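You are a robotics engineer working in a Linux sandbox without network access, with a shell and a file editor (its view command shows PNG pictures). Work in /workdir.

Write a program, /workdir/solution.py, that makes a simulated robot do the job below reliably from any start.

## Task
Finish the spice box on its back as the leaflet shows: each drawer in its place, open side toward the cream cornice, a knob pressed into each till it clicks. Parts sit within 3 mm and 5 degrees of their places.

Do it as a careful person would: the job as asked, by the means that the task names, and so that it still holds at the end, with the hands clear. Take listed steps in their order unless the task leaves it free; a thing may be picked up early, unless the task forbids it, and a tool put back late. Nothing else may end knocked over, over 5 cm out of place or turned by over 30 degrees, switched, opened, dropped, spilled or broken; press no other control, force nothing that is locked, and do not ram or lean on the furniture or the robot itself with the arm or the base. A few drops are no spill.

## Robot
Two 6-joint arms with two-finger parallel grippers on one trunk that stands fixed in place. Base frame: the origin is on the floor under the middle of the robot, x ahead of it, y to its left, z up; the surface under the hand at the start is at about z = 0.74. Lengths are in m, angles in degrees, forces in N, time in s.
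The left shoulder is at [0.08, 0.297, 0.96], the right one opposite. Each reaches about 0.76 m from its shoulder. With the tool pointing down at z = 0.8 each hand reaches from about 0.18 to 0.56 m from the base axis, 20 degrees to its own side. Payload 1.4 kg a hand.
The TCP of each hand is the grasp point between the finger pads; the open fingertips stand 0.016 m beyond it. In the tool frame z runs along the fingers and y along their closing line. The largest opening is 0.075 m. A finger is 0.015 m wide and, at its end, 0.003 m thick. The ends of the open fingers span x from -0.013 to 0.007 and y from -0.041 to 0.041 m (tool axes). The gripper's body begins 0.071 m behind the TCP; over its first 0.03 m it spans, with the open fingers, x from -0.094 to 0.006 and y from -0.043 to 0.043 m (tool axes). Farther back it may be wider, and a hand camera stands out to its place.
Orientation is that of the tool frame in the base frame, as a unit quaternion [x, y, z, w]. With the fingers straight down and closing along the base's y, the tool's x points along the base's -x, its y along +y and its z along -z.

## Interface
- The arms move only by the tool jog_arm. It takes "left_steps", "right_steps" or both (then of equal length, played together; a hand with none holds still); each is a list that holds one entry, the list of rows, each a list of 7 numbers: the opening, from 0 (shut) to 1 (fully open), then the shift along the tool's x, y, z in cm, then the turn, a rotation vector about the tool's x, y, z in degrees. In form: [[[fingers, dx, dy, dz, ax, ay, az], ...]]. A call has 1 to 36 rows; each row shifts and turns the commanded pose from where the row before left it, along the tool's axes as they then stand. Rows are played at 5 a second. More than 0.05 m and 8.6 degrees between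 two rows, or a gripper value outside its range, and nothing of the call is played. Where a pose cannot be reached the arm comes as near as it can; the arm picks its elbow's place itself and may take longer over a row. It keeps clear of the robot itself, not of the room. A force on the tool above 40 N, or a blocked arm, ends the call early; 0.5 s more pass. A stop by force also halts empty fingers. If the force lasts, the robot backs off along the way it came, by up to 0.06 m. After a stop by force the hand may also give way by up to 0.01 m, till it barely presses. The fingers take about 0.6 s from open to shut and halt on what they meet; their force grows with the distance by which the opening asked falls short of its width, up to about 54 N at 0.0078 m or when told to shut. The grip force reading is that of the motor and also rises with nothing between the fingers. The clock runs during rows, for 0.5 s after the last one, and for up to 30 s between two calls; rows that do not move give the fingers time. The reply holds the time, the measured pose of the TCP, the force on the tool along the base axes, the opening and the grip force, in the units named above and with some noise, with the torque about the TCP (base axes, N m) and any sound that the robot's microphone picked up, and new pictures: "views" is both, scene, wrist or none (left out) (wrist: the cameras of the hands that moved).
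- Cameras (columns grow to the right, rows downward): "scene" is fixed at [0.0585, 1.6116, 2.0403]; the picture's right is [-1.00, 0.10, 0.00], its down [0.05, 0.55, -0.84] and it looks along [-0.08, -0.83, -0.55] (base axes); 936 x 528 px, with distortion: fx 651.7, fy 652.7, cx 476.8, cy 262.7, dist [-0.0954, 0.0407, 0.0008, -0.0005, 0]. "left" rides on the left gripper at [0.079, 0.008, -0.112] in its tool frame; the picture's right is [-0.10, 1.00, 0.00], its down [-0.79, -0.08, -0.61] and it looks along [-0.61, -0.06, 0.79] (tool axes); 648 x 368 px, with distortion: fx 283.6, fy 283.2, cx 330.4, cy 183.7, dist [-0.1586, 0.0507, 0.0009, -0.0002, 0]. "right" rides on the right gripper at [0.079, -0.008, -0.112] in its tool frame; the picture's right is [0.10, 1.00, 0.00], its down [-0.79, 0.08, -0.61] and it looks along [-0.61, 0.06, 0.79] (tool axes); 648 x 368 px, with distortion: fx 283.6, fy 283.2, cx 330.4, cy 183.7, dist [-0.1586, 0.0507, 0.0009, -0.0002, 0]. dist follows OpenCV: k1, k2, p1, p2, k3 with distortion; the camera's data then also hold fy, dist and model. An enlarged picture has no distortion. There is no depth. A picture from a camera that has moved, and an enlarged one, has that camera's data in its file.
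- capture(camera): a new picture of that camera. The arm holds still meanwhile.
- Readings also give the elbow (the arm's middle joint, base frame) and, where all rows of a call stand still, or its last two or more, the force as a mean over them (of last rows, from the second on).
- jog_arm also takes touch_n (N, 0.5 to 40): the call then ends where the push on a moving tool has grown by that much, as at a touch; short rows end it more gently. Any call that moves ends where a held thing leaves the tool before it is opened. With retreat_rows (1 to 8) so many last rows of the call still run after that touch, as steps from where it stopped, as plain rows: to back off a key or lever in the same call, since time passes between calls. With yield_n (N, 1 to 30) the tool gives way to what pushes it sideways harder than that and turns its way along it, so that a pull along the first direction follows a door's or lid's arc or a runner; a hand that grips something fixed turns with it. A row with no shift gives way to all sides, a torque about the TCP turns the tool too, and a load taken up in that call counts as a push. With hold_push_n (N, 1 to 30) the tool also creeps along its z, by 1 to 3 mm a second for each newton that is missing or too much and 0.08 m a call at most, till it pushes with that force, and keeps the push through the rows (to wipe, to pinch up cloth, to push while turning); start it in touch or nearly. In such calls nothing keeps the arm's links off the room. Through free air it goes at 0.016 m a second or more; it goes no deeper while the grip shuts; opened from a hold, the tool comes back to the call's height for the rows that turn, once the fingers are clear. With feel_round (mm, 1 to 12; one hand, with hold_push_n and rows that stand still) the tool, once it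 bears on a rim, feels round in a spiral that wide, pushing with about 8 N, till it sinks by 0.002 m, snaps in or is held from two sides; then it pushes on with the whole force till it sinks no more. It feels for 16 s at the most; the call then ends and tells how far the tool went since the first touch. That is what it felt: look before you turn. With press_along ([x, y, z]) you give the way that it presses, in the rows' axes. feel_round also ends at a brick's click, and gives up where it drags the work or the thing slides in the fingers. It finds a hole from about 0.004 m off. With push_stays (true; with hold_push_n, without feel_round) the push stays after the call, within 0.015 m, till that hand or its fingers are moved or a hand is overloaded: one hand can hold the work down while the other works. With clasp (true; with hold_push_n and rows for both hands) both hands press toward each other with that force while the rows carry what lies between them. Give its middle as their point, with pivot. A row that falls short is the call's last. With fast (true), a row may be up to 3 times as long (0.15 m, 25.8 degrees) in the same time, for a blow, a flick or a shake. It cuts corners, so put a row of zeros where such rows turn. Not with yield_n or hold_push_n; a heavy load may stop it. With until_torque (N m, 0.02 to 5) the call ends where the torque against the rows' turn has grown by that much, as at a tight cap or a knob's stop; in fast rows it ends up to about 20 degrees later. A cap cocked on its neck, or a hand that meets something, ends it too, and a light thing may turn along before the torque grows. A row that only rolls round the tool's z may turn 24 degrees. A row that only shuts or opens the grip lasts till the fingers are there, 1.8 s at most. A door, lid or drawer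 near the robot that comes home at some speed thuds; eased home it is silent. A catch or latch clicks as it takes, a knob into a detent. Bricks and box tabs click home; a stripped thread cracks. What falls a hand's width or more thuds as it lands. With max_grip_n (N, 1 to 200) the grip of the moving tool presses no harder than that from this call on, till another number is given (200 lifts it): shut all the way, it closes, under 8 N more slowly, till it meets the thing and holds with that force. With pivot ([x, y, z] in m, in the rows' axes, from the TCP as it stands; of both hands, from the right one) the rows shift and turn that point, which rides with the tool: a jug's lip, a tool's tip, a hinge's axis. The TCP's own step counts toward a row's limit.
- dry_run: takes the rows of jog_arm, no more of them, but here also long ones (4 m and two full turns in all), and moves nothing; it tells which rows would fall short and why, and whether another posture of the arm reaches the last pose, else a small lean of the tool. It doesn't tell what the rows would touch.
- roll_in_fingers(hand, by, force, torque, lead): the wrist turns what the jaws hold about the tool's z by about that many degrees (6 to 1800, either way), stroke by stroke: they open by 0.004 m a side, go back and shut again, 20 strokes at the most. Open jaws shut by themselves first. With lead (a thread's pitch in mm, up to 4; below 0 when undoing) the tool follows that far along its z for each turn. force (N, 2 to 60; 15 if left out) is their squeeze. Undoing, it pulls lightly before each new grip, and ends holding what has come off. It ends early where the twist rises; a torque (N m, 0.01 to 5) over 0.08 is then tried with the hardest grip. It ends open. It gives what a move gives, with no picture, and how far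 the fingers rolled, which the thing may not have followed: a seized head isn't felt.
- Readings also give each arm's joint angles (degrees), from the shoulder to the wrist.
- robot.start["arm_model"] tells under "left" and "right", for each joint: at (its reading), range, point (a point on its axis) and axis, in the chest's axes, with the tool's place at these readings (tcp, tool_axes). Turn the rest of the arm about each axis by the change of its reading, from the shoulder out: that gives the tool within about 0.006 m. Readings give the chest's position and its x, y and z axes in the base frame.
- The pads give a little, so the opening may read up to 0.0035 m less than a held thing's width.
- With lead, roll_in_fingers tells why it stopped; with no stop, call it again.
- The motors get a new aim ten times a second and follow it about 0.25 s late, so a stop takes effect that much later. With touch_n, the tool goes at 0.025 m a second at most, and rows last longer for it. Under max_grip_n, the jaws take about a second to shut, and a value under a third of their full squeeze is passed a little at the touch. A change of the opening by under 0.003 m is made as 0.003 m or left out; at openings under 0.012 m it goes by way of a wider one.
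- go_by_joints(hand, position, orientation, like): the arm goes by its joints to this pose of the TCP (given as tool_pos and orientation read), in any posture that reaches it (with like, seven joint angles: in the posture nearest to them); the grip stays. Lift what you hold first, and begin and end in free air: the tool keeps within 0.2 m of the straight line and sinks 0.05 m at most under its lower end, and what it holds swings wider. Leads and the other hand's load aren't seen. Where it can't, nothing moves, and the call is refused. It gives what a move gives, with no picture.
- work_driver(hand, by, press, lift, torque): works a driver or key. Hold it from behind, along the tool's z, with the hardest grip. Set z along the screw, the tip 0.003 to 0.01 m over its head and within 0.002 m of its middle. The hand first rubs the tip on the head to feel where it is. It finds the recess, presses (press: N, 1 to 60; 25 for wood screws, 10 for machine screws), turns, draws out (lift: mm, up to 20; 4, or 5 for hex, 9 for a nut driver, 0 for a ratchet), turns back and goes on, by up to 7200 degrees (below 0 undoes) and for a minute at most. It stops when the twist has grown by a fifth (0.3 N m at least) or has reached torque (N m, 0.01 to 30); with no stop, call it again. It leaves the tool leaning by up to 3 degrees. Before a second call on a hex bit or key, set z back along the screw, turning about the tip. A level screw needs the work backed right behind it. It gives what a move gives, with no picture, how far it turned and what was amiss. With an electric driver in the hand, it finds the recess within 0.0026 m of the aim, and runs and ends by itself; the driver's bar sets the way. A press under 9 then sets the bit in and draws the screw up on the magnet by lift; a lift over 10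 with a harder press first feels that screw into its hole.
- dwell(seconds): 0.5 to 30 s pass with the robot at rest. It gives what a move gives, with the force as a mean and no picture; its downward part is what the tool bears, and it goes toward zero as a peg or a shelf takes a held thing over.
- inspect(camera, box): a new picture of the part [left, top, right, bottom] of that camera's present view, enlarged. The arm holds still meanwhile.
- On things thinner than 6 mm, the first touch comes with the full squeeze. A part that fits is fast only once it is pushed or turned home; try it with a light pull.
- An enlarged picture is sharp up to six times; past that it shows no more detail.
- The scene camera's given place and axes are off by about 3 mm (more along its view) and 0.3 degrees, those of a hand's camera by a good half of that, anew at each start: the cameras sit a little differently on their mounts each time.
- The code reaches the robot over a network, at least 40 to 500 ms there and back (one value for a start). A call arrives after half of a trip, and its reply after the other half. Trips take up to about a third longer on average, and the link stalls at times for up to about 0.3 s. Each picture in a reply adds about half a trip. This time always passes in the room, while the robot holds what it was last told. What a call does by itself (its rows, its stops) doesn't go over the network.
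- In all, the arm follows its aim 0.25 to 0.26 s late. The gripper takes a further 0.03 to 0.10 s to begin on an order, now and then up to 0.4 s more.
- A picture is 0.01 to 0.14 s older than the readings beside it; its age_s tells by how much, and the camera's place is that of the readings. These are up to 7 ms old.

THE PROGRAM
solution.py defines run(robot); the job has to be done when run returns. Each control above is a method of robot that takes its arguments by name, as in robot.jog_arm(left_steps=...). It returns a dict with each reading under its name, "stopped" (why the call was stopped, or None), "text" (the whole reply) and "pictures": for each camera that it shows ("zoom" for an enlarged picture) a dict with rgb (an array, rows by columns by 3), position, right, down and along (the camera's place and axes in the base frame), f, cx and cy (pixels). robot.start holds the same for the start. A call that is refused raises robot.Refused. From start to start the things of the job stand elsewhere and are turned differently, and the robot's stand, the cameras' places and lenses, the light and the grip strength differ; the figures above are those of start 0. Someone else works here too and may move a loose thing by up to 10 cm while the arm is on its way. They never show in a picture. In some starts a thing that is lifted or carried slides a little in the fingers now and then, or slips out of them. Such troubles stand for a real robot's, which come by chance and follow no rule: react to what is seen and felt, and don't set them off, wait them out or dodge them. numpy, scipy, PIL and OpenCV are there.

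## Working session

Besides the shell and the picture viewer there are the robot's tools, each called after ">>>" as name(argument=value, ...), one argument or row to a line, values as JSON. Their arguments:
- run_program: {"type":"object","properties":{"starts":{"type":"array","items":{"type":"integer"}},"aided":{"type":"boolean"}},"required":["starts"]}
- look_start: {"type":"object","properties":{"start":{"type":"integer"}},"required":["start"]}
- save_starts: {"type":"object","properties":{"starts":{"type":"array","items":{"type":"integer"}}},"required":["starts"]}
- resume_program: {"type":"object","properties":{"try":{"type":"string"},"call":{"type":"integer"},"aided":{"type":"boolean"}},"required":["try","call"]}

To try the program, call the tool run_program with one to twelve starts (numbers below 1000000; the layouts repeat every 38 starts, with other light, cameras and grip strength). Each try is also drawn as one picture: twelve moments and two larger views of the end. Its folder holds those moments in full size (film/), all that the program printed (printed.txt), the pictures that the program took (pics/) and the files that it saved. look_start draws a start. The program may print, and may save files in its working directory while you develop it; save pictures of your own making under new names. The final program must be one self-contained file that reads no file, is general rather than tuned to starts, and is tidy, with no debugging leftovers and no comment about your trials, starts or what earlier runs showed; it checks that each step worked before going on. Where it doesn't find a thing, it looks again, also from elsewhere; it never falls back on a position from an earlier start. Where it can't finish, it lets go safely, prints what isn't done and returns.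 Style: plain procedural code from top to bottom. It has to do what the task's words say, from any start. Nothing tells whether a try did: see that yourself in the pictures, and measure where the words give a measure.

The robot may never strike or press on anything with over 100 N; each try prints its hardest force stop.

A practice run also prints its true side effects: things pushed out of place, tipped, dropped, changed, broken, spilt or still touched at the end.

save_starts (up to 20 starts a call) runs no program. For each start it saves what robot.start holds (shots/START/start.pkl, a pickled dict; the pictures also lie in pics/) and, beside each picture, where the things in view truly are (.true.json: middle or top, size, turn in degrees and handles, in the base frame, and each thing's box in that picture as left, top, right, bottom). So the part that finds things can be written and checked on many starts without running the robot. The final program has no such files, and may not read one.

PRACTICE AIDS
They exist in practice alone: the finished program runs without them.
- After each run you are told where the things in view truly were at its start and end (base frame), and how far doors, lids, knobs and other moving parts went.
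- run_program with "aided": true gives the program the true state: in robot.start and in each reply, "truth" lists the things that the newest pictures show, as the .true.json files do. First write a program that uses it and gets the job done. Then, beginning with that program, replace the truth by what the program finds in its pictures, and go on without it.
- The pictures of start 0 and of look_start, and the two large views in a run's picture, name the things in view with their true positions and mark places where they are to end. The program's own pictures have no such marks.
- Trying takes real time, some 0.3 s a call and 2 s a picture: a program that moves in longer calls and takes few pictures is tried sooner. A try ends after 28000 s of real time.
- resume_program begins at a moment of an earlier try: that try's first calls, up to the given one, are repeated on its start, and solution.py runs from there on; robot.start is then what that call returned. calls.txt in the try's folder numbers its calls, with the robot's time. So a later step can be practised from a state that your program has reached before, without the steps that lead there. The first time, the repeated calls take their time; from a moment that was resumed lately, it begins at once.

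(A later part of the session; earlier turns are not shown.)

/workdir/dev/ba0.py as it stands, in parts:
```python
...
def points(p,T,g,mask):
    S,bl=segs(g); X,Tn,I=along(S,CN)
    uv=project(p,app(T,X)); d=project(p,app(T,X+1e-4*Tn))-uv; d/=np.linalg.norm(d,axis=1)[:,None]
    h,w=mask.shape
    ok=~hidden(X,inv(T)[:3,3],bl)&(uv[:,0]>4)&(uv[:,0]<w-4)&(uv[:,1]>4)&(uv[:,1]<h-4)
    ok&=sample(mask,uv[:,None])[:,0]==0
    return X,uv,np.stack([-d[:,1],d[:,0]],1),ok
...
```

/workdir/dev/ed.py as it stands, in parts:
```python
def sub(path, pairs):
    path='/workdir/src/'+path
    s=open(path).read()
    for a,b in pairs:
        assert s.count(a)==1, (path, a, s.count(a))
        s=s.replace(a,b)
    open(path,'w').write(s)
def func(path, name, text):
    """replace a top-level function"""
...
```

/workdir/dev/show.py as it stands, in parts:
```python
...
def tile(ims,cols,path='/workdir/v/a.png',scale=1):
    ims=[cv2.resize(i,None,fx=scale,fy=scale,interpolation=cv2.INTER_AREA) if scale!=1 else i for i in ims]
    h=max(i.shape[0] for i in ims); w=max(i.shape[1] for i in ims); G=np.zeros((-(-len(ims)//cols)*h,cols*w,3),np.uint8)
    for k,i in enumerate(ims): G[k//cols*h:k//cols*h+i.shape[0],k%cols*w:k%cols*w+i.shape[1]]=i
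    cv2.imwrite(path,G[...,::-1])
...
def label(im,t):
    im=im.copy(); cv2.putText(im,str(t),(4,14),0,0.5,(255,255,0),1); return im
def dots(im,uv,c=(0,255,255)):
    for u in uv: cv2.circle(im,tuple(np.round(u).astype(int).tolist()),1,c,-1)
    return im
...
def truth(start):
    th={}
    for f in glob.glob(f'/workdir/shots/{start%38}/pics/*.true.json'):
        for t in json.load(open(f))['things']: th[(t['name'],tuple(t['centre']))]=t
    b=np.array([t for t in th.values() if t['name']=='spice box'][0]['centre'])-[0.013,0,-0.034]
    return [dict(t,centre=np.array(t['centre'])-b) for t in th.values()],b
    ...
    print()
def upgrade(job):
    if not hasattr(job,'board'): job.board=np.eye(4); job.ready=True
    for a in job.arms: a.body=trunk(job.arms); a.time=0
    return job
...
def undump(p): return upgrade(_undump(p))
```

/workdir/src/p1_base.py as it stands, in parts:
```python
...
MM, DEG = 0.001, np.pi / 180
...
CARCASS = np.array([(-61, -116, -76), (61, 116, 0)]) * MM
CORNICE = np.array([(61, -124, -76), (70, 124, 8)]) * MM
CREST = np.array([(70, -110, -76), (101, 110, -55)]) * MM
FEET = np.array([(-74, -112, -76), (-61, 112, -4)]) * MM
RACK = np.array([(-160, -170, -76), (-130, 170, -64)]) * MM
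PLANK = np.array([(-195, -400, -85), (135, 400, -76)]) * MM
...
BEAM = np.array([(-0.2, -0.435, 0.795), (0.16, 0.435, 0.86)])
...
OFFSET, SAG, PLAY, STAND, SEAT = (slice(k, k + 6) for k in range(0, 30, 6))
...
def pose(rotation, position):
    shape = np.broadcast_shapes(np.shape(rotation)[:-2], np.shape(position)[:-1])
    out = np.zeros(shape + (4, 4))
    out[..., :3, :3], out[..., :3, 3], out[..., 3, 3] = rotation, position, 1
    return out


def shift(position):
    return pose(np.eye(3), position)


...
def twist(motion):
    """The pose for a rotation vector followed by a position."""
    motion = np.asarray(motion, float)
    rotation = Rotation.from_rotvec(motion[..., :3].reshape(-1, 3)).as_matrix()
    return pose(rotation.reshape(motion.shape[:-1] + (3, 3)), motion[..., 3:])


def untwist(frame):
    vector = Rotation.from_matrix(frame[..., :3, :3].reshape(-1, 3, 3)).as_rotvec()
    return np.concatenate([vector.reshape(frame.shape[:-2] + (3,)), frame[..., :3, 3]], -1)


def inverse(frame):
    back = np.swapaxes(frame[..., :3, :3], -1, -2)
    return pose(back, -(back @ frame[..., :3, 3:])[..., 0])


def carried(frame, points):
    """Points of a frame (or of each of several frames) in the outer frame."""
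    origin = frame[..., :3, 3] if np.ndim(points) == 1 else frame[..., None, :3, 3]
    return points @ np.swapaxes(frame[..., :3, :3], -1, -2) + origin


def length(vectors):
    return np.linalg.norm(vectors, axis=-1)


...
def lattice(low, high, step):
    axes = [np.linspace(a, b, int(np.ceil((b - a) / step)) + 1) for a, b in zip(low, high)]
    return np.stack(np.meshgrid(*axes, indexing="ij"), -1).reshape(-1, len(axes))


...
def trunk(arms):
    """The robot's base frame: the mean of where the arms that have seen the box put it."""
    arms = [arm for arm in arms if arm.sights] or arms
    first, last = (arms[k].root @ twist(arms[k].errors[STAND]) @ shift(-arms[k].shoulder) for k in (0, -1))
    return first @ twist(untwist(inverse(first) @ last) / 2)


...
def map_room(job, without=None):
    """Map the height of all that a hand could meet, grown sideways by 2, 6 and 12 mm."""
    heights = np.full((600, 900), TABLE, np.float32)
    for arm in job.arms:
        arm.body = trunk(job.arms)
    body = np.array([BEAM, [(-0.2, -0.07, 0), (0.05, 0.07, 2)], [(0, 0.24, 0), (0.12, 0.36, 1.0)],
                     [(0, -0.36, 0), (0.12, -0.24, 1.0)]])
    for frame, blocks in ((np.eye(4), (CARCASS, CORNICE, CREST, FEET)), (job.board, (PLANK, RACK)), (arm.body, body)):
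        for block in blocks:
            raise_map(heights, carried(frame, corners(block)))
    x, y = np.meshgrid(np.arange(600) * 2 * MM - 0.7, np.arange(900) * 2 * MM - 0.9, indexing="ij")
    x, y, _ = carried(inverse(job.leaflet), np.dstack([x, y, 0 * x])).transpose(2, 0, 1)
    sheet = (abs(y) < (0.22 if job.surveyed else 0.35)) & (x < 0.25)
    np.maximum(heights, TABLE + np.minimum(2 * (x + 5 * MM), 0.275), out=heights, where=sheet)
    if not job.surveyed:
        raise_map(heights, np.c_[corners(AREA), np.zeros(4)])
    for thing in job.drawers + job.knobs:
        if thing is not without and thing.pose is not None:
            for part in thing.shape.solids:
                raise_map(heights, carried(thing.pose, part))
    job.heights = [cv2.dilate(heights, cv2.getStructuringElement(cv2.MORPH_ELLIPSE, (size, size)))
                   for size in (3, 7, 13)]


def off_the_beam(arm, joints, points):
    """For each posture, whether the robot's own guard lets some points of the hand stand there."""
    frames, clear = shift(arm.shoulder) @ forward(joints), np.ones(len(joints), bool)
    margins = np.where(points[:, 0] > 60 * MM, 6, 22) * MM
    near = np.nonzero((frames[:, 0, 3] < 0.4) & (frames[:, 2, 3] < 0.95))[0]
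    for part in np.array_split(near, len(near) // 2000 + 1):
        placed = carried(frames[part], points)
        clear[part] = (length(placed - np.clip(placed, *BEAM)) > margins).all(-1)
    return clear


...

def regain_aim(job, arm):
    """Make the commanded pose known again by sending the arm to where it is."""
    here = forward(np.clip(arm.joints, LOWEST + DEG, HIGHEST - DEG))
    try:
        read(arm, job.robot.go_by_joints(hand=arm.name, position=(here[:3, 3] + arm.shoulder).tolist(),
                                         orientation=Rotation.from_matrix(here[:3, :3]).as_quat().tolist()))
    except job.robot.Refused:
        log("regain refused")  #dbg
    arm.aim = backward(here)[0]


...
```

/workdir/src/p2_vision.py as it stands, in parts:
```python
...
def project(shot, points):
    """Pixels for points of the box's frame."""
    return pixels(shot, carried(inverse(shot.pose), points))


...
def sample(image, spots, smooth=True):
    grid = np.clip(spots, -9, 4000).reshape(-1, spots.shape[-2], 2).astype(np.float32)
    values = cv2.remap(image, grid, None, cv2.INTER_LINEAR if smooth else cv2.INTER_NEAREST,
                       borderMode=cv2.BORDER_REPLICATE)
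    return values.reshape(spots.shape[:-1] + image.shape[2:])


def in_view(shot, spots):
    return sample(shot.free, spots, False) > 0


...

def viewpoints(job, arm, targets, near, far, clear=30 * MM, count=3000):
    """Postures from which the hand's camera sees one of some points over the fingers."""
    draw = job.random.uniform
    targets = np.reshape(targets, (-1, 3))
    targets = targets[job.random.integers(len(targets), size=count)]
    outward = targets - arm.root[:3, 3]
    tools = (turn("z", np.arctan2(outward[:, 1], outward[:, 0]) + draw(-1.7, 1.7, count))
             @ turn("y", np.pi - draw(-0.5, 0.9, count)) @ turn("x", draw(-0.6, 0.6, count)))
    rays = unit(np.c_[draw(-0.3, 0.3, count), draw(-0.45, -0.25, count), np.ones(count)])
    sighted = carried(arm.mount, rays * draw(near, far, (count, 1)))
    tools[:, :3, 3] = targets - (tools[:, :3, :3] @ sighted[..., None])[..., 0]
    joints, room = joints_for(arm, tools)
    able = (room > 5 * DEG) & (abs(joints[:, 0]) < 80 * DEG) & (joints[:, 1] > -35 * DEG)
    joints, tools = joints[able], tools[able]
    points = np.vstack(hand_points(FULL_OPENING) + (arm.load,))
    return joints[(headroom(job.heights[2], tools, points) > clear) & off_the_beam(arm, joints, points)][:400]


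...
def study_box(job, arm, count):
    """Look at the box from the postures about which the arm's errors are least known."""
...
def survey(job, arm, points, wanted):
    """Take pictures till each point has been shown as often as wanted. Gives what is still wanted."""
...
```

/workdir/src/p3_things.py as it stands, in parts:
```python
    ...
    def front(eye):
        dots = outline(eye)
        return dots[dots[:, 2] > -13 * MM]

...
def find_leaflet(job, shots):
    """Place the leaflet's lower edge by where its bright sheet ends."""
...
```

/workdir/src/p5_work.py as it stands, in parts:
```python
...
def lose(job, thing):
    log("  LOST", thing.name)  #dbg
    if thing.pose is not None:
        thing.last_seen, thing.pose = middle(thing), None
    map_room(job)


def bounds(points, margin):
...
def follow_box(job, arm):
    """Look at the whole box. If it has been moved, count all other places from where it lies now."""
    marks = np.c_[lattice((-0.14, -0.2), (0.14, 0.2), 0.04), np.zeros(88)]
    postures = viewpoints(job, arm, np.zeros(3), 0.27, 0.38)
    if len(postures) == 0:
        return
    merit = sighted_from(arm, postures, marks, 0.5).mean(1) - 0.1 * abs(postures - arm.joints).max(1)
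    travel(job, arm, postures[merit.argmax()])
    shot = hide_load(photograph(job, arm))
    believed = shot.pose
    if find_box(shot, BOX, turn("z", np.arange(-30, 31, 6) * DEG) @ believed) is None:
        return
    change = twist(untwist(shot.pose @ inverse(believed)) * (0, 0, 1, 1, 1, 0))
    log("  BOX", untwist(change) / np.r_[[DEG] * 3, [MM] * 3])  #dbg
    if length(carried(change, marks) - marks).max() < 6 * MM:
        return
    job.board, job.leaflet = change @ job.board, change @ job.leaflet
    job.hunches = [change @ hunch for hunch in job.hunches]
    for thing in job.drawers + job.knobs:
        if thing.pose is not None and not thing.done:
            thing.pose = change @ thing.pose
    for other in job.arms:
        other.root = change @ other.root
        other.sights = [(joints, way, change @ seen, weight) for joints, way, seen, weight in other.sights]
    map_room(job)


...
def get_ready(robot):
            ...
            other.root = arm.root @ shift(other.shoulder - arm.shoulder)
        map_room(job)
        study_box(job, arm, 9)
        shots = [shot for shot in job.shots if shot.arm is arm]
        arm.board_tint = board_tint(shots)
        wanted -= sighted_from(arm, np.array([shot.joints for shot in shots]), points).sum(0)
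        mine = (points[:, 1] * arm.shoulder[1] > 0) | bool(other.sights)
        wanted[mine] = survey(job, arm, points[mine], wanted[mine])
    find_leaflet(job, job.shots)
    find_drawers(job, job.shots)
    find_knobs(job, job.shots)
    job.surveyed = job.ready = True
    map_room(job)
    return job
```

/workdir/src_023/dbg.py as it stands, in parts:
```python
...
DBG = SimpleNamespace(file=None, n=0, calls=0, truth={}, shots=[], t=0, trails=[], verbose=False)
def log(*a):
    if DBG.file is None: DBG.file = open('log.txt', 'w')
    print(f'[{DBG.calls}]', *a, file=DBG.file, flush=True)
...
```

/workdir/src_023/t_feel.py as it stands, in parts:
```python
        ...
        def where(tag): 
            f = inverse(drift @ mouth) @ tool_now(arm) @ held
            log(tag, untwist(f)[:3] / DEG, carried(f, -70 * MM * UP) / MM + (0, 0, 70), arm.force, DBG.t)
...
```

```bash
cd /workdir; cat src/t_probe.py; cat dev/tbody.py dev/tbody2.py; ls runs/024*; head -c 1500 runs/024*/printed.txt; grep -n "would meet" runs/023_start19/log.txt | head -8 | cut -c1-420
```

```text
def run(robot):
    t0 = time.time(); rng = np.random.default_rng(int(abs(robot.start["left_tool_pos"][0]) * 1e4) + os.getpid())
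    arm = new_arm("left", robot.start)
    robot.go_by_joints(hand="left", position=[0.33, 0.2, 0.95], orientation=[0, 1, 0, 0])
    here = shift((0.33, 0.2, 0.95)) @ turn("y", np.pi)
    def valid(T):
        j, bend = backward(shift(-arm.shoulder) @ T); p = T[:3, 3]
        return min((j - LOWEST).min(), (HIGHEST - j).min()) > 3 * DEG and 0.16 < p[0] < 0.31 and -0.15 < p[1] < 0.5 and 0.752 < p[2] < 0.9 and T[2, 2] < -0.5 and abs(j[0]) < 88 * DEG
    out = []
    while time.time() - t0 < 170:
        while True:
            T = shift(rng.uniform((0.16, -0.15, 0.752), (0.31, 0.5, 0.88))) @ turn("z", rng.uniform(0, 6.3)) @ turn("y", np.pi - rng.uniform(0, 0.9)) @ turn("z", rng.uniform(0, 6.3))
            if valid(T): break
        poses = [shift((0.1, 0, 0.1)) @ T, T]
        while len(poses) < 30:
            N = shift(rng.normal(size=3) * (0.015, 0.02, 0.012)) @ poses[-1] @ twist(np.r_[rng.normal(size=3) * (7, 7, 11) * DEG, 0, 0, 0])
            if valid(N): poses.append(N)
        rows = [[0.5, *np.roll(untwist(inverse(a) @ b) / ROW_UNITS, 3).tolist()] for a, b in zip([here] + poses, poses)]
        try: text = robot.dry_run(left_steps=[rows])["text"]
        except robot.Refused as e: text = "REFUSED " + str(e)
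        out.append((np.array(poses), text))
    pickle.dump(out, open("probe.pkl", "wb")); print(len(out))
from show import *
import re
D=pickle.load(open('../runs/024_start19/probe.pkl','rb'))+pickle.load(open('../runs/024_start5/probe.pkl','rb'))
P=[];Y=[];F=[]
for p,t in D:
    bad=np.zeros(len(p),bool); m=re.search(r'short: row ([0-9, ]+)',t)
    if m: bad[[int(k)-1 for k in m[1].replace(',',' ').split()]]=True
    first=bad&~np.r_[False,bad[:-1]]
    P.append(p[1:]);Y.append(bad[1:]);F.append(first[1:])
P=np.concatenate(P);Y=np.concatenate(Y);F=np.concatenate(F)
J=backward(shift((-0.06,-0.3,-0.96))@P)[0]
if __name__=='__main__':
    print(len(P),Y.mean(),F.sum())
    tips,rest=hand_points(0.0375); H=np.vstack([tips,rest]); W=carried(P,H)
    def dist(W,x,z,y):
        d=np.stack([W[...,0]-x,W[...,2]-z,abs(W[...,1])-y],-1); return (length(np.maximum(d,0))+np.minimum(d.max(-1),0))
    best=[]
    for x in np.arange(0.12,0.2,0.01):
      for z in np.arange(0.84,0.93,0.01):
        for y in (0.36,0.4,0.44,0.48):
            d=dist(W,x,z,y).min(1)
            for m in (0,0.01,0.02,0.03): best.append((((d<m)!=Y).mean(),x,z,y,m))
    for b in sorted(best)[:6]: print(np.round(b,3))
    _,x,z,y,m=min(best); dd=dist(W,x,z,y); d=dd.min(1)
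    for lo in np.arange(-0.03,0.08,0.005): s=(d-m>=lo)&(d-m<lo+0.005); print(f'{lo:.3f}',s.sum(),f'{Y[s].mean():.2f}',F[s].sum())
    odd=F&(d-m>0.012)
    for k in np.nonzero(odd)[0][:25]: print(P[k,:3,3]*1000,J[k]/DEG,f'{(d[k]-m)*1000:.0f}',H[dd[k].argmin()]*1000)
from tbody import *
from scipy.optimize import minimize
keep=F|~Y; P=P[keep]; Y=Y[keep]; J=J[keep]
def dist(W,x=0.16,z=0.86,y=0.435,zl=0.795):
    d=np.stack([W[...,0]-x,np.maximum(W[...,2]-z,zl-W[...,2]),abs(W[...,1])-y],-1); return (length(np.maximum(d,0))+np.minimum(d.max(-1),0))
parts=hand_parts(0.0375)
cam=np.array([(x, y, z) for x, z in ((90, -96), (104, -112), (88, -126), (74, -108)) for y in (-19, 0, 19)])*MM
def dense(p): return np.vstack([np.linspace(a,b,5) for a,b in itertools.combinations(p,2)])
G={'tip':dense(np.vstack(parts[:2])),'root':dense(np.vstack(parts[2:4])),'slide':dense(np.vstack(parts[4:6])),'body':dense(parts[6]),'cam':cam,'wrist':np.linspace(WRIST,WRIST+80*MM*UP,5)}
Dg=np.stack([dist(carried(P,g)).min(1) for g in G.values()],1)*1000
for k,n in enumerate(G): print(n,'free min',np.sort(Dg[~Y,k])[[0,5,20,60]].round())
def loss(m): 
    d=(Dg-m).min(1); return np.where(Y,5*np.log(1+np.clip(d/2+1,0,None)**2),np.log(1+np.clip(1-d/2,0,None)**2)).sum()
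r=minimize(loss,np.array([np.sort(Dg[~Y,k])[8] for k in range(len(G))]),method='Nelder-Mead'); print(r.x,r.fun)
d=(Dg-r.x).min(1)
for lo in np.arange(-30,40,4): s=(d>=lo)&(d<lo+4); print(lo,s.sum(),Y[s].sum())
print(np.bincount((Dg-r.x).argmin(1)[Y]))
for k in np.nonzero(Y&(d>8))[0][:25]: print(P[k,:3,3]*1000,J[k]/DEG,Dg[k].round())
runs/024_start19:
calls.txt
film
film.png
pics
printed.txt
probe.pkl
solution.py

runs/024_start5:
calls.txt
film
film.png
pics
printed.txt
probe.pkl
solution.py
==> runs/024_start19/printed.txt <==
89

==> runs/024_start5/printed.txt <==
111
106:[166]    ! left None left hand out of reach, approached as far as the arm can: row 10 (row 10: the arm would meet the robot's body; short by 0.006 m and 0.0 degrees)
112:[174]    ! left None left hand out of reach, approached as far as the arm can: row 2 (row 2: the arm would meet the robot's body; short by 0.004 m and 2.0 degrees)
116:[180]    ! left None left hand out of reach, approached as far as the arm can: row 11 (row 11: the arm would meet the robot's body; short by 0.008 m and 0.0 degrees)
120:[186]    ! left None left hand out of reach, approached as far as the arm can: row 3 (row 3: the arm would meet the robot's body; short by 0.008 m and 1.0 degrees)
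168:[268]    ! right None right hand out of reach, approached as far as the arm can: row 6 (row 6: the arm would meet the robot's body; short by 0.006 m and 1.0 degrees)
173:[279]    ! right None right hand out of reach, approached as far as the arm can: row 5 (row 5: the arm would meet the robot's body; short by 0.006 m and 0.0 degrees)
333:[547]    ! left None left hand out of reach, approached as far as the arm can: row 4 (row 4: the arm would meet the robot's body; short by 0.006 m and 1.0 degrees)
363:[569]    ! left None left hand out of reach, approached as far as the arm can: row 2 (row 2: the arm would meet the robot's body; short by 0.006 m and 1.0 degrees)
```

```bash
cd /workdir/dev; python3 tbody2.py; python3 - <<'EOF'
from show import *
for st in range(26):
    th,b=truth(st)
    ks=sorted([t['centre']+b for t in th if 'knob' in t['name']],key=lambda c:c[0])
    print(st,b[:2].round(3),len(ks),[tuple((k[:3]*1000).round().astype(int).tolist()) for k in ks if k[0]<0.3 or k[0]>0.62])
EOF
```

```text
tip free min [-11.  -6.   3.  10.]
root free min [-4. -0.  7. 15.]
slide free min [-6. -1.  5. 14.]
body free min [-6.  4. 11. 19.]
cam free min [-21.  -9.  -3.   4.]
wrist free min [27. 40. 59. 71.]
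[ 15.6   18.26   0.53  17.23  -3.92 -87.52] 1147.4433420569542
-30 19 18
-26 28 22
-22 38 30
-18 51 29
-14 67 38
-10 66 34
-6 85 33
-2 105 24
2 113 6
6 123 2
10 133 3
14 132 0
18 148 0
22 138 1
26 129 2
30 112 2
34 131 2
38 116 0
[56 96  0 82 49]
[274.55  -1.39 815.92] [-54.28  25.8  111.34  26.94   2.32 -11.15] [ 89.  71.  66.  68.  31. 139.]
[217.54  70.3  850.35] [-61.73  15.77 117.19  57.62  -4.43 102.88] [ 29.  29.  42.  58. 167.  85.]
[279.55 162.56 872.38] [-53.81  31.94 105.24  73.62  21.56  58.69] [ 86.  70.  41.  45. 198. 113.]
[308.04   3.5  791.8 ] [-47.28  40.6   93.07  45.1    4.69 -47.82] [139. 133. 129. 132.  50. 187.]
[292.78 135.13 830.38] [-55.11  42.24  99.22  63.9   32.43  11.7 ] [104.  82.  74.  74. 104. 126.]
[256.7  153.07 872.19] [-61.64  31.02 110.2   66.44  36.6    6.86] [ 69.  52.  52.  51. 120.  95.]
[257.42  20.13 866.05] [-42.9   44.35  78.16  75.04 -29.17  15.66] [ 73.  87. 110. 130. 141. 181.]
[250.48  57.62 814.96] [-55.87  29.34 107.64  45.19   8.78  -4.88] [ 65.  48.  45.  46.  50. 116.]
[ 224.12 -110.61  833.07] [-56.55  27.28 117.94   0.57 -19.2  -56.69] [ 53.  52.  53.  56.  29. 115.]
[261.42 -48.11 808.78] [-47.91  49.75  78.7   69.58 -43.51 106.53] [ 76.  81.  84.  97. 205. 140.]
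[275.71 -84.59 794.03] [-48.94  47.62  85.73  39.03 -42.56  43.92] [ 89.  97.  98. 106. 138. 158.]
[251.82 110.03 808.71] [-51.35  43.78  94.86  75.83  -4.3   83.86] [ 63.  55.  28.  40. 183.  99.]
[204.05 -82.12 841.97] [-57.88  24.39 113.66  21.85 -14.36 -69.6 ] [ 32.  29.  29.  39.  71. 106.]
[199.51 312.95 898.17] [-59.18 -51.03 163.33  67.23  32.66  83.01] [ 29.  31.  29.  40. 169.  87.]
[209.24 347.91 857.14] [ -7.66 -19.97 152.38  39.18  20.98  11.05] [ 33.  28.  30.  44.  72. 110.]
[309.48 178.67 812.5 ] [-60.46  38.67 130.2   24.89  57.82  45.03] [122.  88.  65.  53.  87.  35.]
0 [ 0.52 -0.03] 7 [(630, -239, 758), (697, -24, 749)]
1 [ 0.41 -0.03] 7 [(222, -117, 758), (237, -61, 758), (260, -257, 758)]
2 [ 0.47 -0.03] 7 [(293, 127, 758)]
3 [ 0.47 -0.08] 7 [(289, 157, 758)]
4 [ 0.36 -0.18] 6 [(185, -349, 758), (189, -298, 758), (233, -401, 758), (265, -146, 758)]
5 [ 0.41 -0.18] 7 [(224, -104, 758), (234, 160, 758), (238, -479, 758)]
6 [ 0.36 -0.18] 7 [(197, 19, 758), (233, -365, 758), (248, -246, 758), (252, 80, 758)]
7 [ 0.47 -0.18] 7 [(291, -100, 760), (292, -60, 758)]
8 [0.41 0.02] 7 [(226, -55, 758), (240, 312, 758)]
9 [ 0.41 -0.08] 7 [(236, -123, 758), (258, 114, 758)]
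10 [ 0.47 -0.03] 7 [(286, -111, 758)]
11 [ 0.41 -0.03] 7 []
12 [ 0.52 -0.03] 7 []
13 [ 0.47 -0.03] 6 [(281, -152, 758), (291, 39, 758)]
14 [0.52 0.02] 7 []
15 [0.47 0.02] 7 [(279, -119, 758), (282, 156, 758)]
16 [ 0.47 -0.03] 7 [(277, 45, 758), (282, 250, 758), (284, 5, 758)]
17 [ 0.47 -0.18] 7 [(275, -181, 758)]
18 [ 0.41 -0.03] 7 [(210, -266, 749), (234, 28, 758), (251, 175, 758), (259, 302, 758), (288, -304, 758)]
19 [ 0.36 -0.03] 6 [(181, -35, 758), (209, -306, 758), (250, -32, 758), (259, -355, 758)]
20 [ 0.41 -0.08] 7 [(257, -431, 758), (274, -384, 758), (294, -313, 758)]
21 [ 0.41 -0.08] 7 [(227, -205, 758), (234, -71, 758), (287, -300, 758), (294, 12, 758)]
22 [0.41 0.02] 7 [(228, -278, 758), (242, -60, 758), (248, 219, 758), (273, 286, 758)]
23 [0.52 0.02] 7 []
24 [ 0.36 -0.03] 7 [(177, -116, 758), (193, -16, 758), (212, -233, 758), (219, 190, 758)]
25 [0.52 0.02] 7 [(675, 136, 749)]
```

View /workdir/shots/24/pics/000_scene.png

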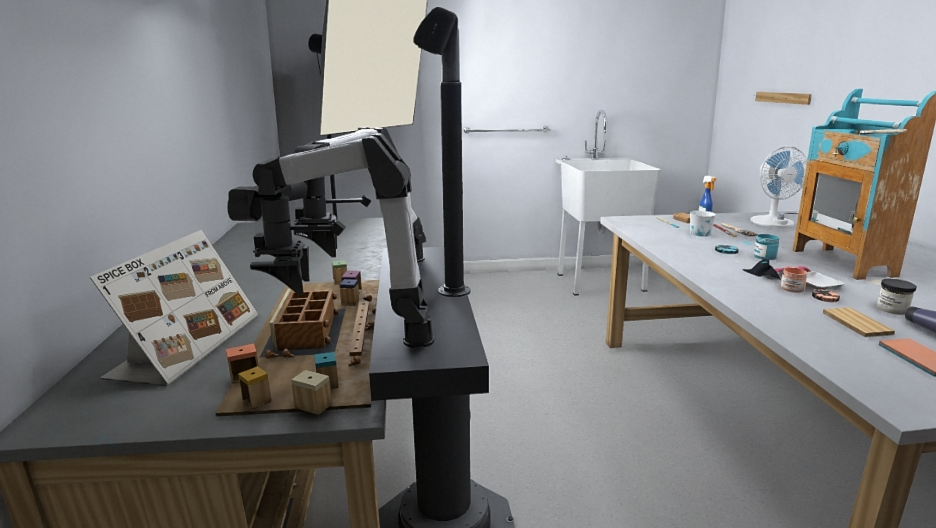

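```bash
cd /workdir/dev; sed 's/hand_parts(0.0375)/hand_parts(0.075)/' tbody2.py > /tmp/tb3.py; PYTHONPATH=. python3 /tmp/tb3.py | head -32; python3 - <<'EOF'
import pickle
D=pickle.load(open('../runs/024_start19/probe.pkl','rb'))
for p,t in D[:5]: print(t[:700]); print()
EOF
```

```text
left hand would fall short: row 2, 3, 4, 5, 13, 14, 15, 16, 17, 18, 19, 20, 21, 22, 23, 24, 25, 26, 27, 28, 29, 30 (row 2: the arm would meet the robot's body; short by 0.043 m and 0.0 degrees; no clear posture reaches the last pose from here; it does with the tool turned by [26.0, -12.0, -10.0] degrees about the base axes)

left hand would fall short: row 7, 8, 9, 10, 11, 12, 13, 14, 15, 16, 18, 19, 20, 21, 22, 23, 24, 25, 26, 27, 28, 29, 30 (row 7: the arm would meet the robot's body; short by 0.015 m and 3.0 degrees; no clear posture reaches the last pose from here; it does with the tool turned by [7.0, 27.0, -11.0] degrees about the base axes)

left hand would fall short: row 4, 5, 6, 7, 8, 9, 10, 11, 12, 13, 14, 15, 16, 17, 18, 19, 21, 22, 27, 28, 29, 30 (row 4: the arm would meet the robot's body; short by 0.009 m and 11.0 degrees; no clear posture reaches the last pose from here)

left hand would fall short: row 13, 25, 26, 27, 28, 29, 30 (row 13: the arm would meet the robot's body; short by 0.023 m and 6.0 degrees; no clear posture reaches the last pose from here; it does with the tool turned by [7.0, 28.0, -6.0] degrees about the base axes)

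left hand would fall short: row 2, 3, 4, 5, 6, 7, 8, 9, 10, 11, 12, 13, 14, 15, 16 (row 2: the arm would meet the robot's body; short by 0.038 m and 0.0 degrees; another posture of the arm reaches the last pose)
Traceback (most recent call last):
  File "/tmp/tb3.py", line 1, in <module>
    from tbody import *
  File "/workdir/dev/tbody.py", line 1, in <module>
    from show import *
  File "/workdir/dev/show.py", line 2, in <module>
    from solution import *
  File "/workdir/solution.py", line 10, in <module>
    import cv2
ModuleNotFoundError: No module named 'cv2'
```

```bash
cd /workdir/dev; cp /tmp/tb3.py tb3.py; python3 tb3.py | head -40
```

```text
tip free min [-11.  -4.   1.   5.]
root free min [-4. -1.  2.  7.]
slide free min [-8. -3.  1.  5.]
body free min [-6.  4. 11. 19.]
cam free min [-21.  -9.  -3.   4.]
wrist free min [27. 40. 59. 71.]
[ 2.36  3.47  0.82  6.89 -4.07 36.97] 760.5484575981359
-30 14 14
-26 15 15
-22 18 18
-18 19 17
-14 40 36
-10 71 59
-6 98 60
-2 103 23
2 106 0
6 130 1
10 130 0
14 136 3
18 159 2
22 154 1
26 134 4
30 109 1
34 139 1
38 112 0
[69 78 60 17 52  7]
[274.55  -1.39 815.92] [-54.28  25.8  111.34  26.94   2.32 -11.15] [ 77.  58.  54.  68.  31. 139.]
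[217.54  70.3  850.35] [-61.73  15.77 117.19  57.62  -4.43 102.88] [ 26.  26.  41.  58. 167.  85.]
[279.55 162.56 872.38] [-53.81  31.94 105.24  73.62  21.56  58.69] [ 71.  59.  30.  45. 198. 113.]
[308.04   3.5  791.8 ] [-47.28  40.6   93.07  45.1    4.69 -47.82] [139. 133. 129. 132.  50. 187.]
[292.78 135.13 830.38] [-55.11  42.24  99.22  63.9   32.43  11.7 ] [ 87.  65.  56.  74. 104. 126.]
[256.7  153.07 872.19] [-61.64  31.02 110.2   66.44  36.6    6.86] [ 51.  33.  33.  51. 120.  95.]
[257.42  20.13 866.05] [-42.9   44.35  78.16  75.04 -29.17  15.66] [ 63.  79. 107. 130. 141. 181.]
[250.48  57.62 814.96] [-55.87  29.34 107.64  45.19   8.78  -4.88] [ 50.  33.  30.  46.  50. 116.]
[ 224.12 -110.61  833.07] [-56.55  27.28 117.94   0.57 -19.2  -56.69] [ 52.  52.  53.  56.  29. 115.]
[261.42 -48.11 808.78] [-47.91  49.75  78.7   69.58 -43.51 106.53] [ 66.  72.  77.  97. 205. 140.]
[275.71 -84.59 794.03] [-48.94  47.62  85.73  39.03 -42.56  43.92] [ 72.  80.  82. 106. 138. 158.]
[251.82 110.03 808.71] [-51.35  43.78  94.86  75.83  -4.3   83.86] [ 52.  46.  27.  40. 183.  99.]
[204.05 -82.12 841.97] [-57.88  24.39 113.66  21.85 -14.36 -69.6 ] [ 29.  25.  25.  39.  71. 106.]
[161.67 422.18 894.81] [ 53.02 -15.45 137.12  55.28  -4.39   6.53] [ 17.  42.  75.  97. 124. 127.]
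```

```bash
cd /workdir/dev; cat > ttr.py <<'EOF'
from show import *
import os
for p in sorted(glob.glob('../runs/*/ready.pkl')+glob.glob('../runs/*/survey.pkl')):
    st=int(p.split('start')[1].split('/')[0])
    try: job=undump(p)
    except Exception as e: print(p,'ERR',e); continue
    th,b=truth(st)
    out=[]
    for arms in ([job.arms[0]],[job.arms[1]],job.arms):
        T=trunk(arms); out.append((carried(T,np.array([(0.16,-0.3,0.86),(0.16,0.3,0.86)]))+b-[(0.16,-0.3,0.86),(0.16,0.3,0.86)])[:,[0,2]].T.ravel()/MM)
    print(p[8:22],*[o.round() for o in out])
EOF
python3 ttr.py
```

```text
008_start0/sur [-2. -4. -1. -1.] [ 1.  8.  1. -1.] [-1.  2.  0. -1.]
008_start13/su [-1. -0.  3.  3.] [-13. -18.   3.   0.] [-7. -9.  3.  1.]
008_start5/sur [ -8. -11.   1.   2.] [13. 17. -3. -5.] [ 2.  3. -1. -1.]
009_start1/rea [27. 26. -5. -4.] [-12. -13.   1.  -1.] [ 7.  7. -2. -2.]
021_start1/rea [28. 26. -5. -4.] [-11. -12.   2.   1.] [ 8.  7. -2. -2.]
023_start10/re [ -6. -10.   2.   3.] [14. 19. -1. -5.] [ 4.  5.  1. -1.]
023_start13/re [-0.  0.  1.  2.] [-14. -19.   3.  -0.] [ -7. -10.   2.   1.]
023_start19/re [-1. -2.  1. -1.] [-12. -11.   1.  -2.] [-6. -7.  1. -1.]
023_start2/rea [ 0.  0. -2. -0.] [-8. -7.  0.  0.] [-4. -4. -1. -0.]
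023_start3/rea [17. 16. -4. -4.] [ 6.  5. -2. -3.] [12. 11. -3. -3.]
023_start5/rea [ -7. -10.  -0.   2.] [12. 16. -2. -4.] [ 2.  3. -1. -1.]
```

```bash
cd /workdir/dev; cat > tb4.py <<'EOF'
from show import *
st=int(sys.argv[1]); job=undump(f'../runs/023_start{st}/ready.pkl'); th,b=truth(st); ims=[]
for s in job.shots:
    im=s.rgb.copy(); n=0
    for z,c in ((0.795,(0,255,255)),(0.86,(255,255,0))):
        P=lattice((0.16,-0.435,z),(0.16,0.435,z),0.02)-b; uv=project(s,P); ok=in_view(s,uv)&(carried(inverse(s.pose),P)[:,2]>0.03); dots(im,uv[ok],c); n+=ok.sum()
    if n>10: ims.append(label(im,f'{s.id} {((s.pose[:3,3]+b)/MM).round()}'))
print(len(ims),len(job.shots)); tile(ims[:6],2)
EOF
python3 tb4.py 19
```

```text
20 31
```

View /workdir/v/a.png

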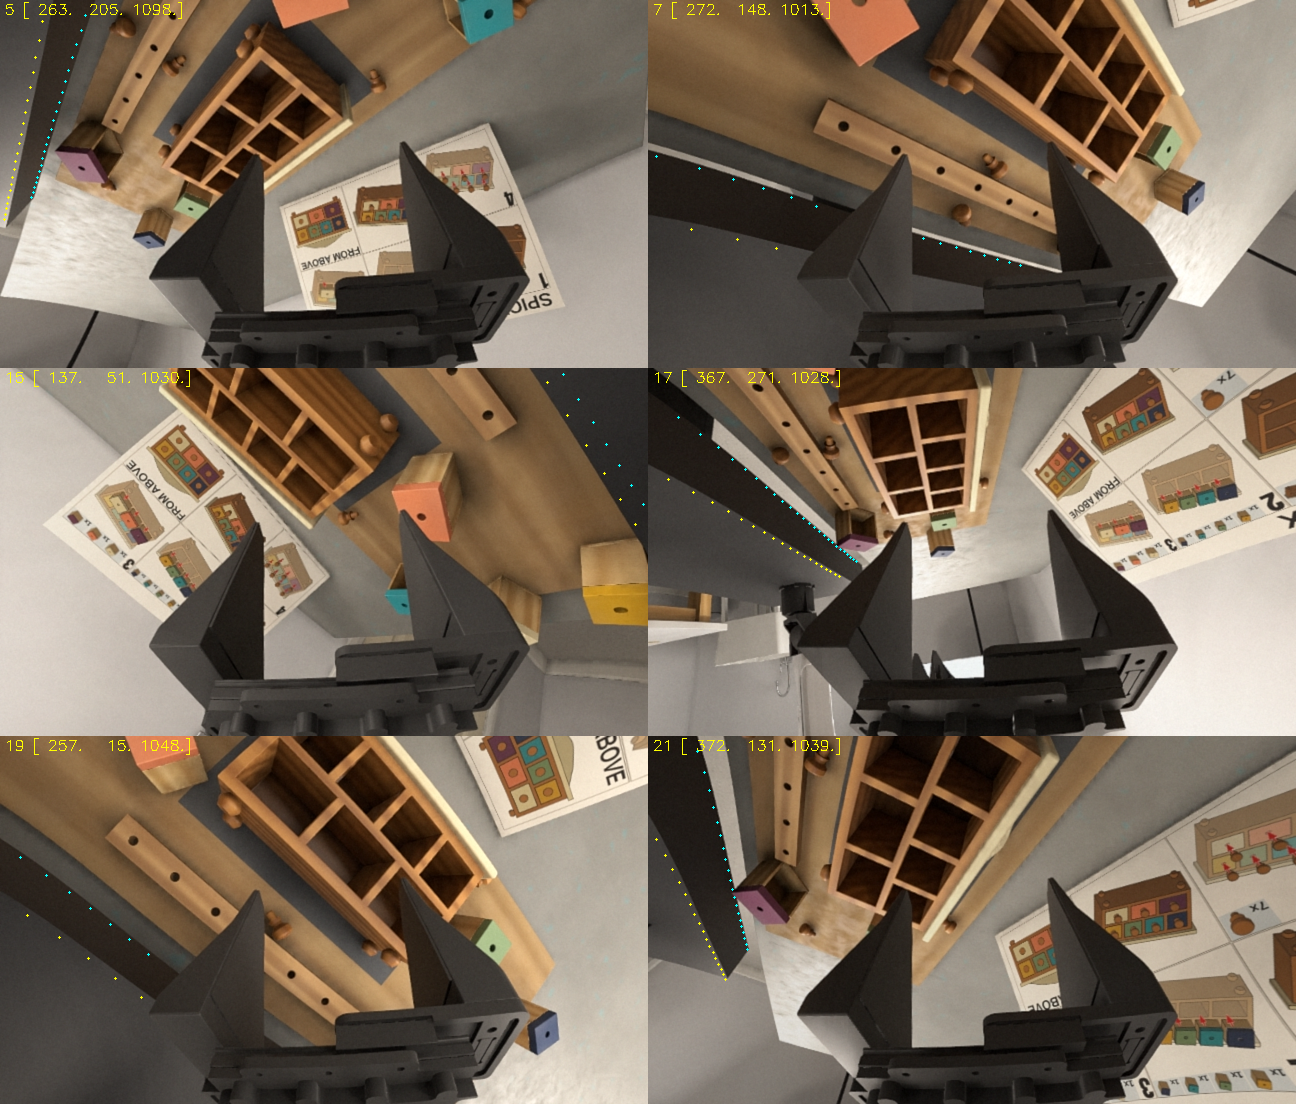

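```bash
cd /workdir; cat > /tmp/e6.py <<'EOF'
import sys; sys.path.insert(0,'/workdir/dev')
from ed import *
sub('p1_base.py',[
('''    for arm in job.arms:
        arm.body = trunk(job.arms)
    body =''','''    body ='''),
('''    for frame, blocks in ((np.eye(4), (CARCASS, CORNICE, CREST, FEET)), (job.board, (PLANK, RACK)), (arm.body, body)):
''','''    box = CARCASS, CORNICE, CREST, FEET
    for frame, blocks in ((np.eye(4), box), (job.board, (PLANK, RACK)), (job.arms[0].body, body)):
'''),
('np.where(points[:, 0] > 60 * MM, 6, 22) * MM','np.where(points[:, 0] > 60 * MM, 2, 7) * MM'),
])
func('p1_base.py','trunk','')
sub('p2_vision.py',[
('''def viewpoints(job, arm''','''def find_trunk(job):
    """Place the robot's base where the arms' errors put it, and then where the pictures show its beam's front."""
    arms = [arm for arm in job.arms if arm.sights] or job.arms
    first, last = (arms[k].root @ twist(arms[k].errors[STAND]) @ shift(-arms[k].shoulder) for k in (0, -1))
    body, slides = first @ twist(untwist(inverse(first) @ last) / 2), np.arange(-24, 25) * MM
    merit = 0.3 - abs(slides)
    for shot, z in itertools.product(job.shots, BEAM[:, 2]):
        edge = lattice((BEAM[1, 0], -0.42, z), (BEAM[1, 0], 0.42, z), 0.01)
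        spots = project(shot, carried(body @ shift(np.outer(slides, (1, 0, 0))), edge))
        near = length(carried(body, edge) - shot.pose[:3, 3]) < 0.35
        if z == BEAM[1, 2] or carried(inverse(body), shot.pose[:3, 3])[0] > BEAM[1, 0] + 0.05:
            steps = np.gradient(sample(shot.tone, spots).mean(-1), axis=0)
            merit = merit + (np.minimum(abs(steps), 0.02) * (in_view(shot, spots).all(0) & near)).sum(1)
    log("  trunk", len(job.shots), slides[merit.argmax()] / MM, merit.max(), np.median(merit))  #dbg
    for arm in job.arms:
        arm.body = body @ shift((slides[merit.argmax()] * (merit.max() > 1.5 * np.median(merit)), 0, 0))
    map_room(job)


def viewpoints(job, arm'''),
])
sub('p5_work.py',[
('''        regain_aim(job, arm)
    map_room(job)
''','''        regain_aim(job, arm)
    find_trunk(job)
'''),
('''        map_room(job)
        study_box(job, arm, 9)
''','''        find_trunk(job)
        study_box(job, arm, 9)
        find_trunk(job)
'''),
('''    find_leaflet(job, job.shots)
''','''    find_trunk(job)
    find_leaflet(job, job.shots)
'''),
('        other.root = change @ other.root\n','        other.root, other.body = change @ other.root, change @ other.body\n'),
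])
EOF
python3 /tmp/e6.py; bash b.sh p6_run; cd dev; sed -i 's/    for a in job.arms: a.body=trunk(job.arms); a.time=0/    for a in job.arms: a.time=0\n    if not hasattr(job.arms[0],"body"): find_trunk(job)/' show.py
cat > ttr.py <<'EOF'
from show import *
DBG.file=sys.stdout
for p in sorted(glob.glob('../runs/*/ready.pkl')+glob.glob('../runs/*/survey.pkl')):
    st=int(p.split('start')[1].split('/')[0])
    job=undump(p); th,b=truth(st)
    for sh in (job.shots,job.shots[:1],job.shots[:10]):
        job.shots=sh; find_trunk(job)
        T=job.arms[0].body
        print(p[8:22],b,((carried(T,np.array([(0.16,-0.3,0.86),(0.16,0.3,0.86)]))+b-[(0.16,-0.3,0.86),(0.16,0.3,0.86)])[:,[0,2]].T.ravel()/MM).round())
EOF
python3 ttr.py | paste - - | awk 'NR%4!=1' | cut -c1-170
```

```text
2174 linesTraceback (most recent call last):
  File "/workdir/dev/ttr.py", line 5, in <module>
    job=undump(p); th,b=truth(st)
  File "/workdir/dev/show.py", line 47, in undump
    def undump(p): return upgrade(_undump(p))
                          ~~~~~~~^^^^^^^^^^^^
  File "/workdir/dev/show.py", line 44, in upgrade
    if not hasattr(job.arms[0],"body"): find_trunk(job)
                                        ~~~~~~~~~~^^^^^
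  File "/workdir/solution.py", line 788, in find_trunk
    map_room(job)
    ~~~~~~~~^^^^^
  File "/workdir/solution.py", line 273, in map_room
    x, y, _ = carried(inverse(job.leaflet), np.dstack([x, y, 0 * x])).transpose(2, 0, 1)
                      ~~~~~~~^^^^^^^^^^^^^
  File "/workdir/solution.py", line 90, in inverse
    back = np.swapaxes(frame[..., :3, :3], -1, -2)
                       ~~~~~^^^^^^^^^^^^^
TypeError: list indices must be integers or slices, not tuple
```

```bash
cd /workdir/dev; sed -i 's/^def upgrade(job):/def upgrade(job):\n    if isinstance(job.leaflet,list): job.leaflet=shift((0.2,0,TABLE)); job.drawers=[]; job.knobs=[]; job.surveyed=True/' show.py; python3 ttr.py | paste - - | cut -c1-170
```

```text
[76]   trunk 36 2.0 0.6864689919650555 0.32895408862829206	[76]   trunk 36 2.0 0.6864689919650555 0.32895408862829206
008_start0/sur [ 0.52 -0.03  0.83] [ 1.  4.  0. -1.]	[76]   trunk 1 0.0 0.3 0.288
008_start0/sur [ 0.52 -0.03  0.83] [-1.  2.  0. -1.]	[76]   trunk 10 2.0 0.5864689942002297 0.31474583882093427
008_start0/sur [ 0.52 -0.03  0.83] [ 1.  4.  0. -1.]	[76]   trunk 36 10.0 1.170242619663477 0.3599664747714996
[76]   trunk 36 10.0 1.170242619663477 0.3599664747714996	008_start13/su [ 0.46 -0.03  0.83] [3. 1. 3. 2.]
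[76]   trunk 1 0.0 0.3 0.288	008_start13/su [ 0.46 -0.03  0.83] [-7. -9.  3.  1.]
[76]   trunk 10 13.0 0.4051172057986259 0.30187489998340605	008_start13/su [ 0.46 -0.03  0.83] [-7. -9.  3.  1.]
[76]   trunk 36 0.0 3.6851900435984133 0.9715330785512923	[76]   trunk 36 0.0 3.6851900435984133 0.9715330785512923
008_start5/sur [ 0.41 -0.18  0.83] [ 2.  3. -1. -1.]	[76]   trunk 1 0.0 0.3 0.288
008_start5/sur [ 0.41 -0.18  0.83] [ 2.  3. -1. -1.]	[76]   trunk 10 0.0 1.2267681539058686 0.4247644419968128
008_start5/sur [ 0.41 -0.18  0.83] [ 2.  3. -1. -1.]	[68]   trunk 32 -6.0 2.308588974416256 0.7674387160539626
[68]   trunk 32 -6.0 2.308588974416256 0.7674387160539626	009_start1/rea [ 0.41 -0.03  0.83] [ 1.  1. -2. -2.]
[68]   trunk 1 -3.0 0.31699999955296515 0.29134919786453245	009_start1/rea [ 0.41 -0.03  0.83] [ 7.  7. -2. -2.]
[68]   trunk 10 -5.0 0.8275818248093127 0.35786400726437567	009_start1/rea [ 0.41 -0.03  0.83] [ 2.  2. -2. -2.]
[68]   trunk 32 -6.0 2.6321205312907696 0.6985439016819	[68]   trunk 32 -6.0 2.6321205312907696 0.6985439016819
021_start1/rea [ 0.41 -0.03  0.83] [ 2.  1. -2. -2.]	[68]   trunk 1 -4.0 0.3359999991059303 0.29211485135555265
021_start1/rea [ 0.41 -0.03  0.83] [ 8.  7. -2. -2.]	[68]   trunk 10 -5.0 0.8448514845967292 0.3595402537882328
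021_start1/rea [ 0.41 -0.03  0.83] [ 3.  2. -2. -2.]	[66]   trunk 31 -2.0 2.3329240452051163 0.677894192814827
[66]   trunk 31 -2.0 2.3329240452051163 0.677894192814827	023_start10/re [ 0.46 -0.03  0.83] [ 2.  3.  1. -1.]
[66]   trunk 1 0.0 0.3 0.288	023_start10/re [ 0.46 -0.03  0.83] [ 4.  5.  1. -1.]
[66]   trunk 10 -2.0 1.1230640109181405 0.4727189013957977	023_start10/re [ 0.46 -0.03  0.83] [ 2.  3.  1. -1.]
[68]   trunk 32 11.0 1.422991826325655 0.41921137833595273	[68]   trunk 32 11.0 1.422991826325655 0.41921137833595273
023_start13/re [ 0.46 -0.03  0.83] [4. 1. 2. 1.]	[68]   trunk 1 0.0 0.3 0.288
023_start13/re [ 0.46 -0.03  0.83] [ -7. -10.   2.   1.]	[68]   trunk 10 12.0 0.40741172927618025 0.3017643184661865
023_start13/re [ 0.46 -0.03  0.83] [ -7. -10.   2.   1.]	[67]   trunk 31 9.0 3.7917841512560844 0.9534420800209045
[67]   trunk 31 9.0 3.7917841512560844 0.9534420800209045	023_start19/re [ 0.36 -0.03  0.83] [ 3.  2.  1. -1.]
[67]   trunk 1 0.0 0.3 0.288	023_start19/re [ 0.36 -0.03  0.83] [-6. -7.  1. -1.]
[67]   trunk 10 9.0 1.0909999858438968 0.3835635336637497	023_start19/re [ 0.36 -0.03  0.83] [ 3.  2.  1. -1.]
[70]   trunk 33 6.0 0.9797445649802685 0.3993215755522251	[70]   trunk 33 6.0 0.9797445649802685 0.3993215755522251
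023_start2/rea [ 0.46 -0.03  0.83] [ 2.  2. -1. -0.]	[70]   trunk 1 0.0 0.3 0.288
023_start2/rea [ 0.46 -0.03  0.83] [-4. -4. -1. -0.]	[70]   trunk 10 6.0 0.40458299243450163 0.30571135902404784
023_start2/rea [ 0.46 -0.03  0.83] [-4. -4. -1. -0.]	[68]   trunk 32 -10.0 1.35416080519557 0.4612990006506443
[68]   trunk 32 -10.0 1.35416080519557 0.4612990006506443	023_start3/rea [ 0.46 -0.08  0.83] [ 2.  1. -4. -4.]
[68]   trunk 1 -8.0 0.3519999986588955 0.30239842176437376	023_start3/rea [ 0.46 -0.08  0.83] [12. 11. -3. -3.]
[68]   trunk 10 -12.0 0.5166286354064942 0.3527621669769287	023_start3/rea [ 0.46 -0.08  0.83] [12. 11. -3. -3.]
[72]   trunk 34 0.0 2.9526531428098677 0.9290416252315044	[72]   trunk 34 0.0 2.9526531428098677 0.9290416252315044
023_start5/rea [ 0.41 -0.18  0.83] [ 2.  3. -1. -1.]	[72]   trunk 1 0.0 0.3 0.288
023_start5/rea [ 0.41 -0.18  0.83] [ 2.  3. -1. -1.]	[72]   trunk 10 0.0 0.6523979410529137 0.35053565645217893
023_start5/rea [ 0.41 -0.18  0.83] [ 2.  3. -1. -1.]	
```

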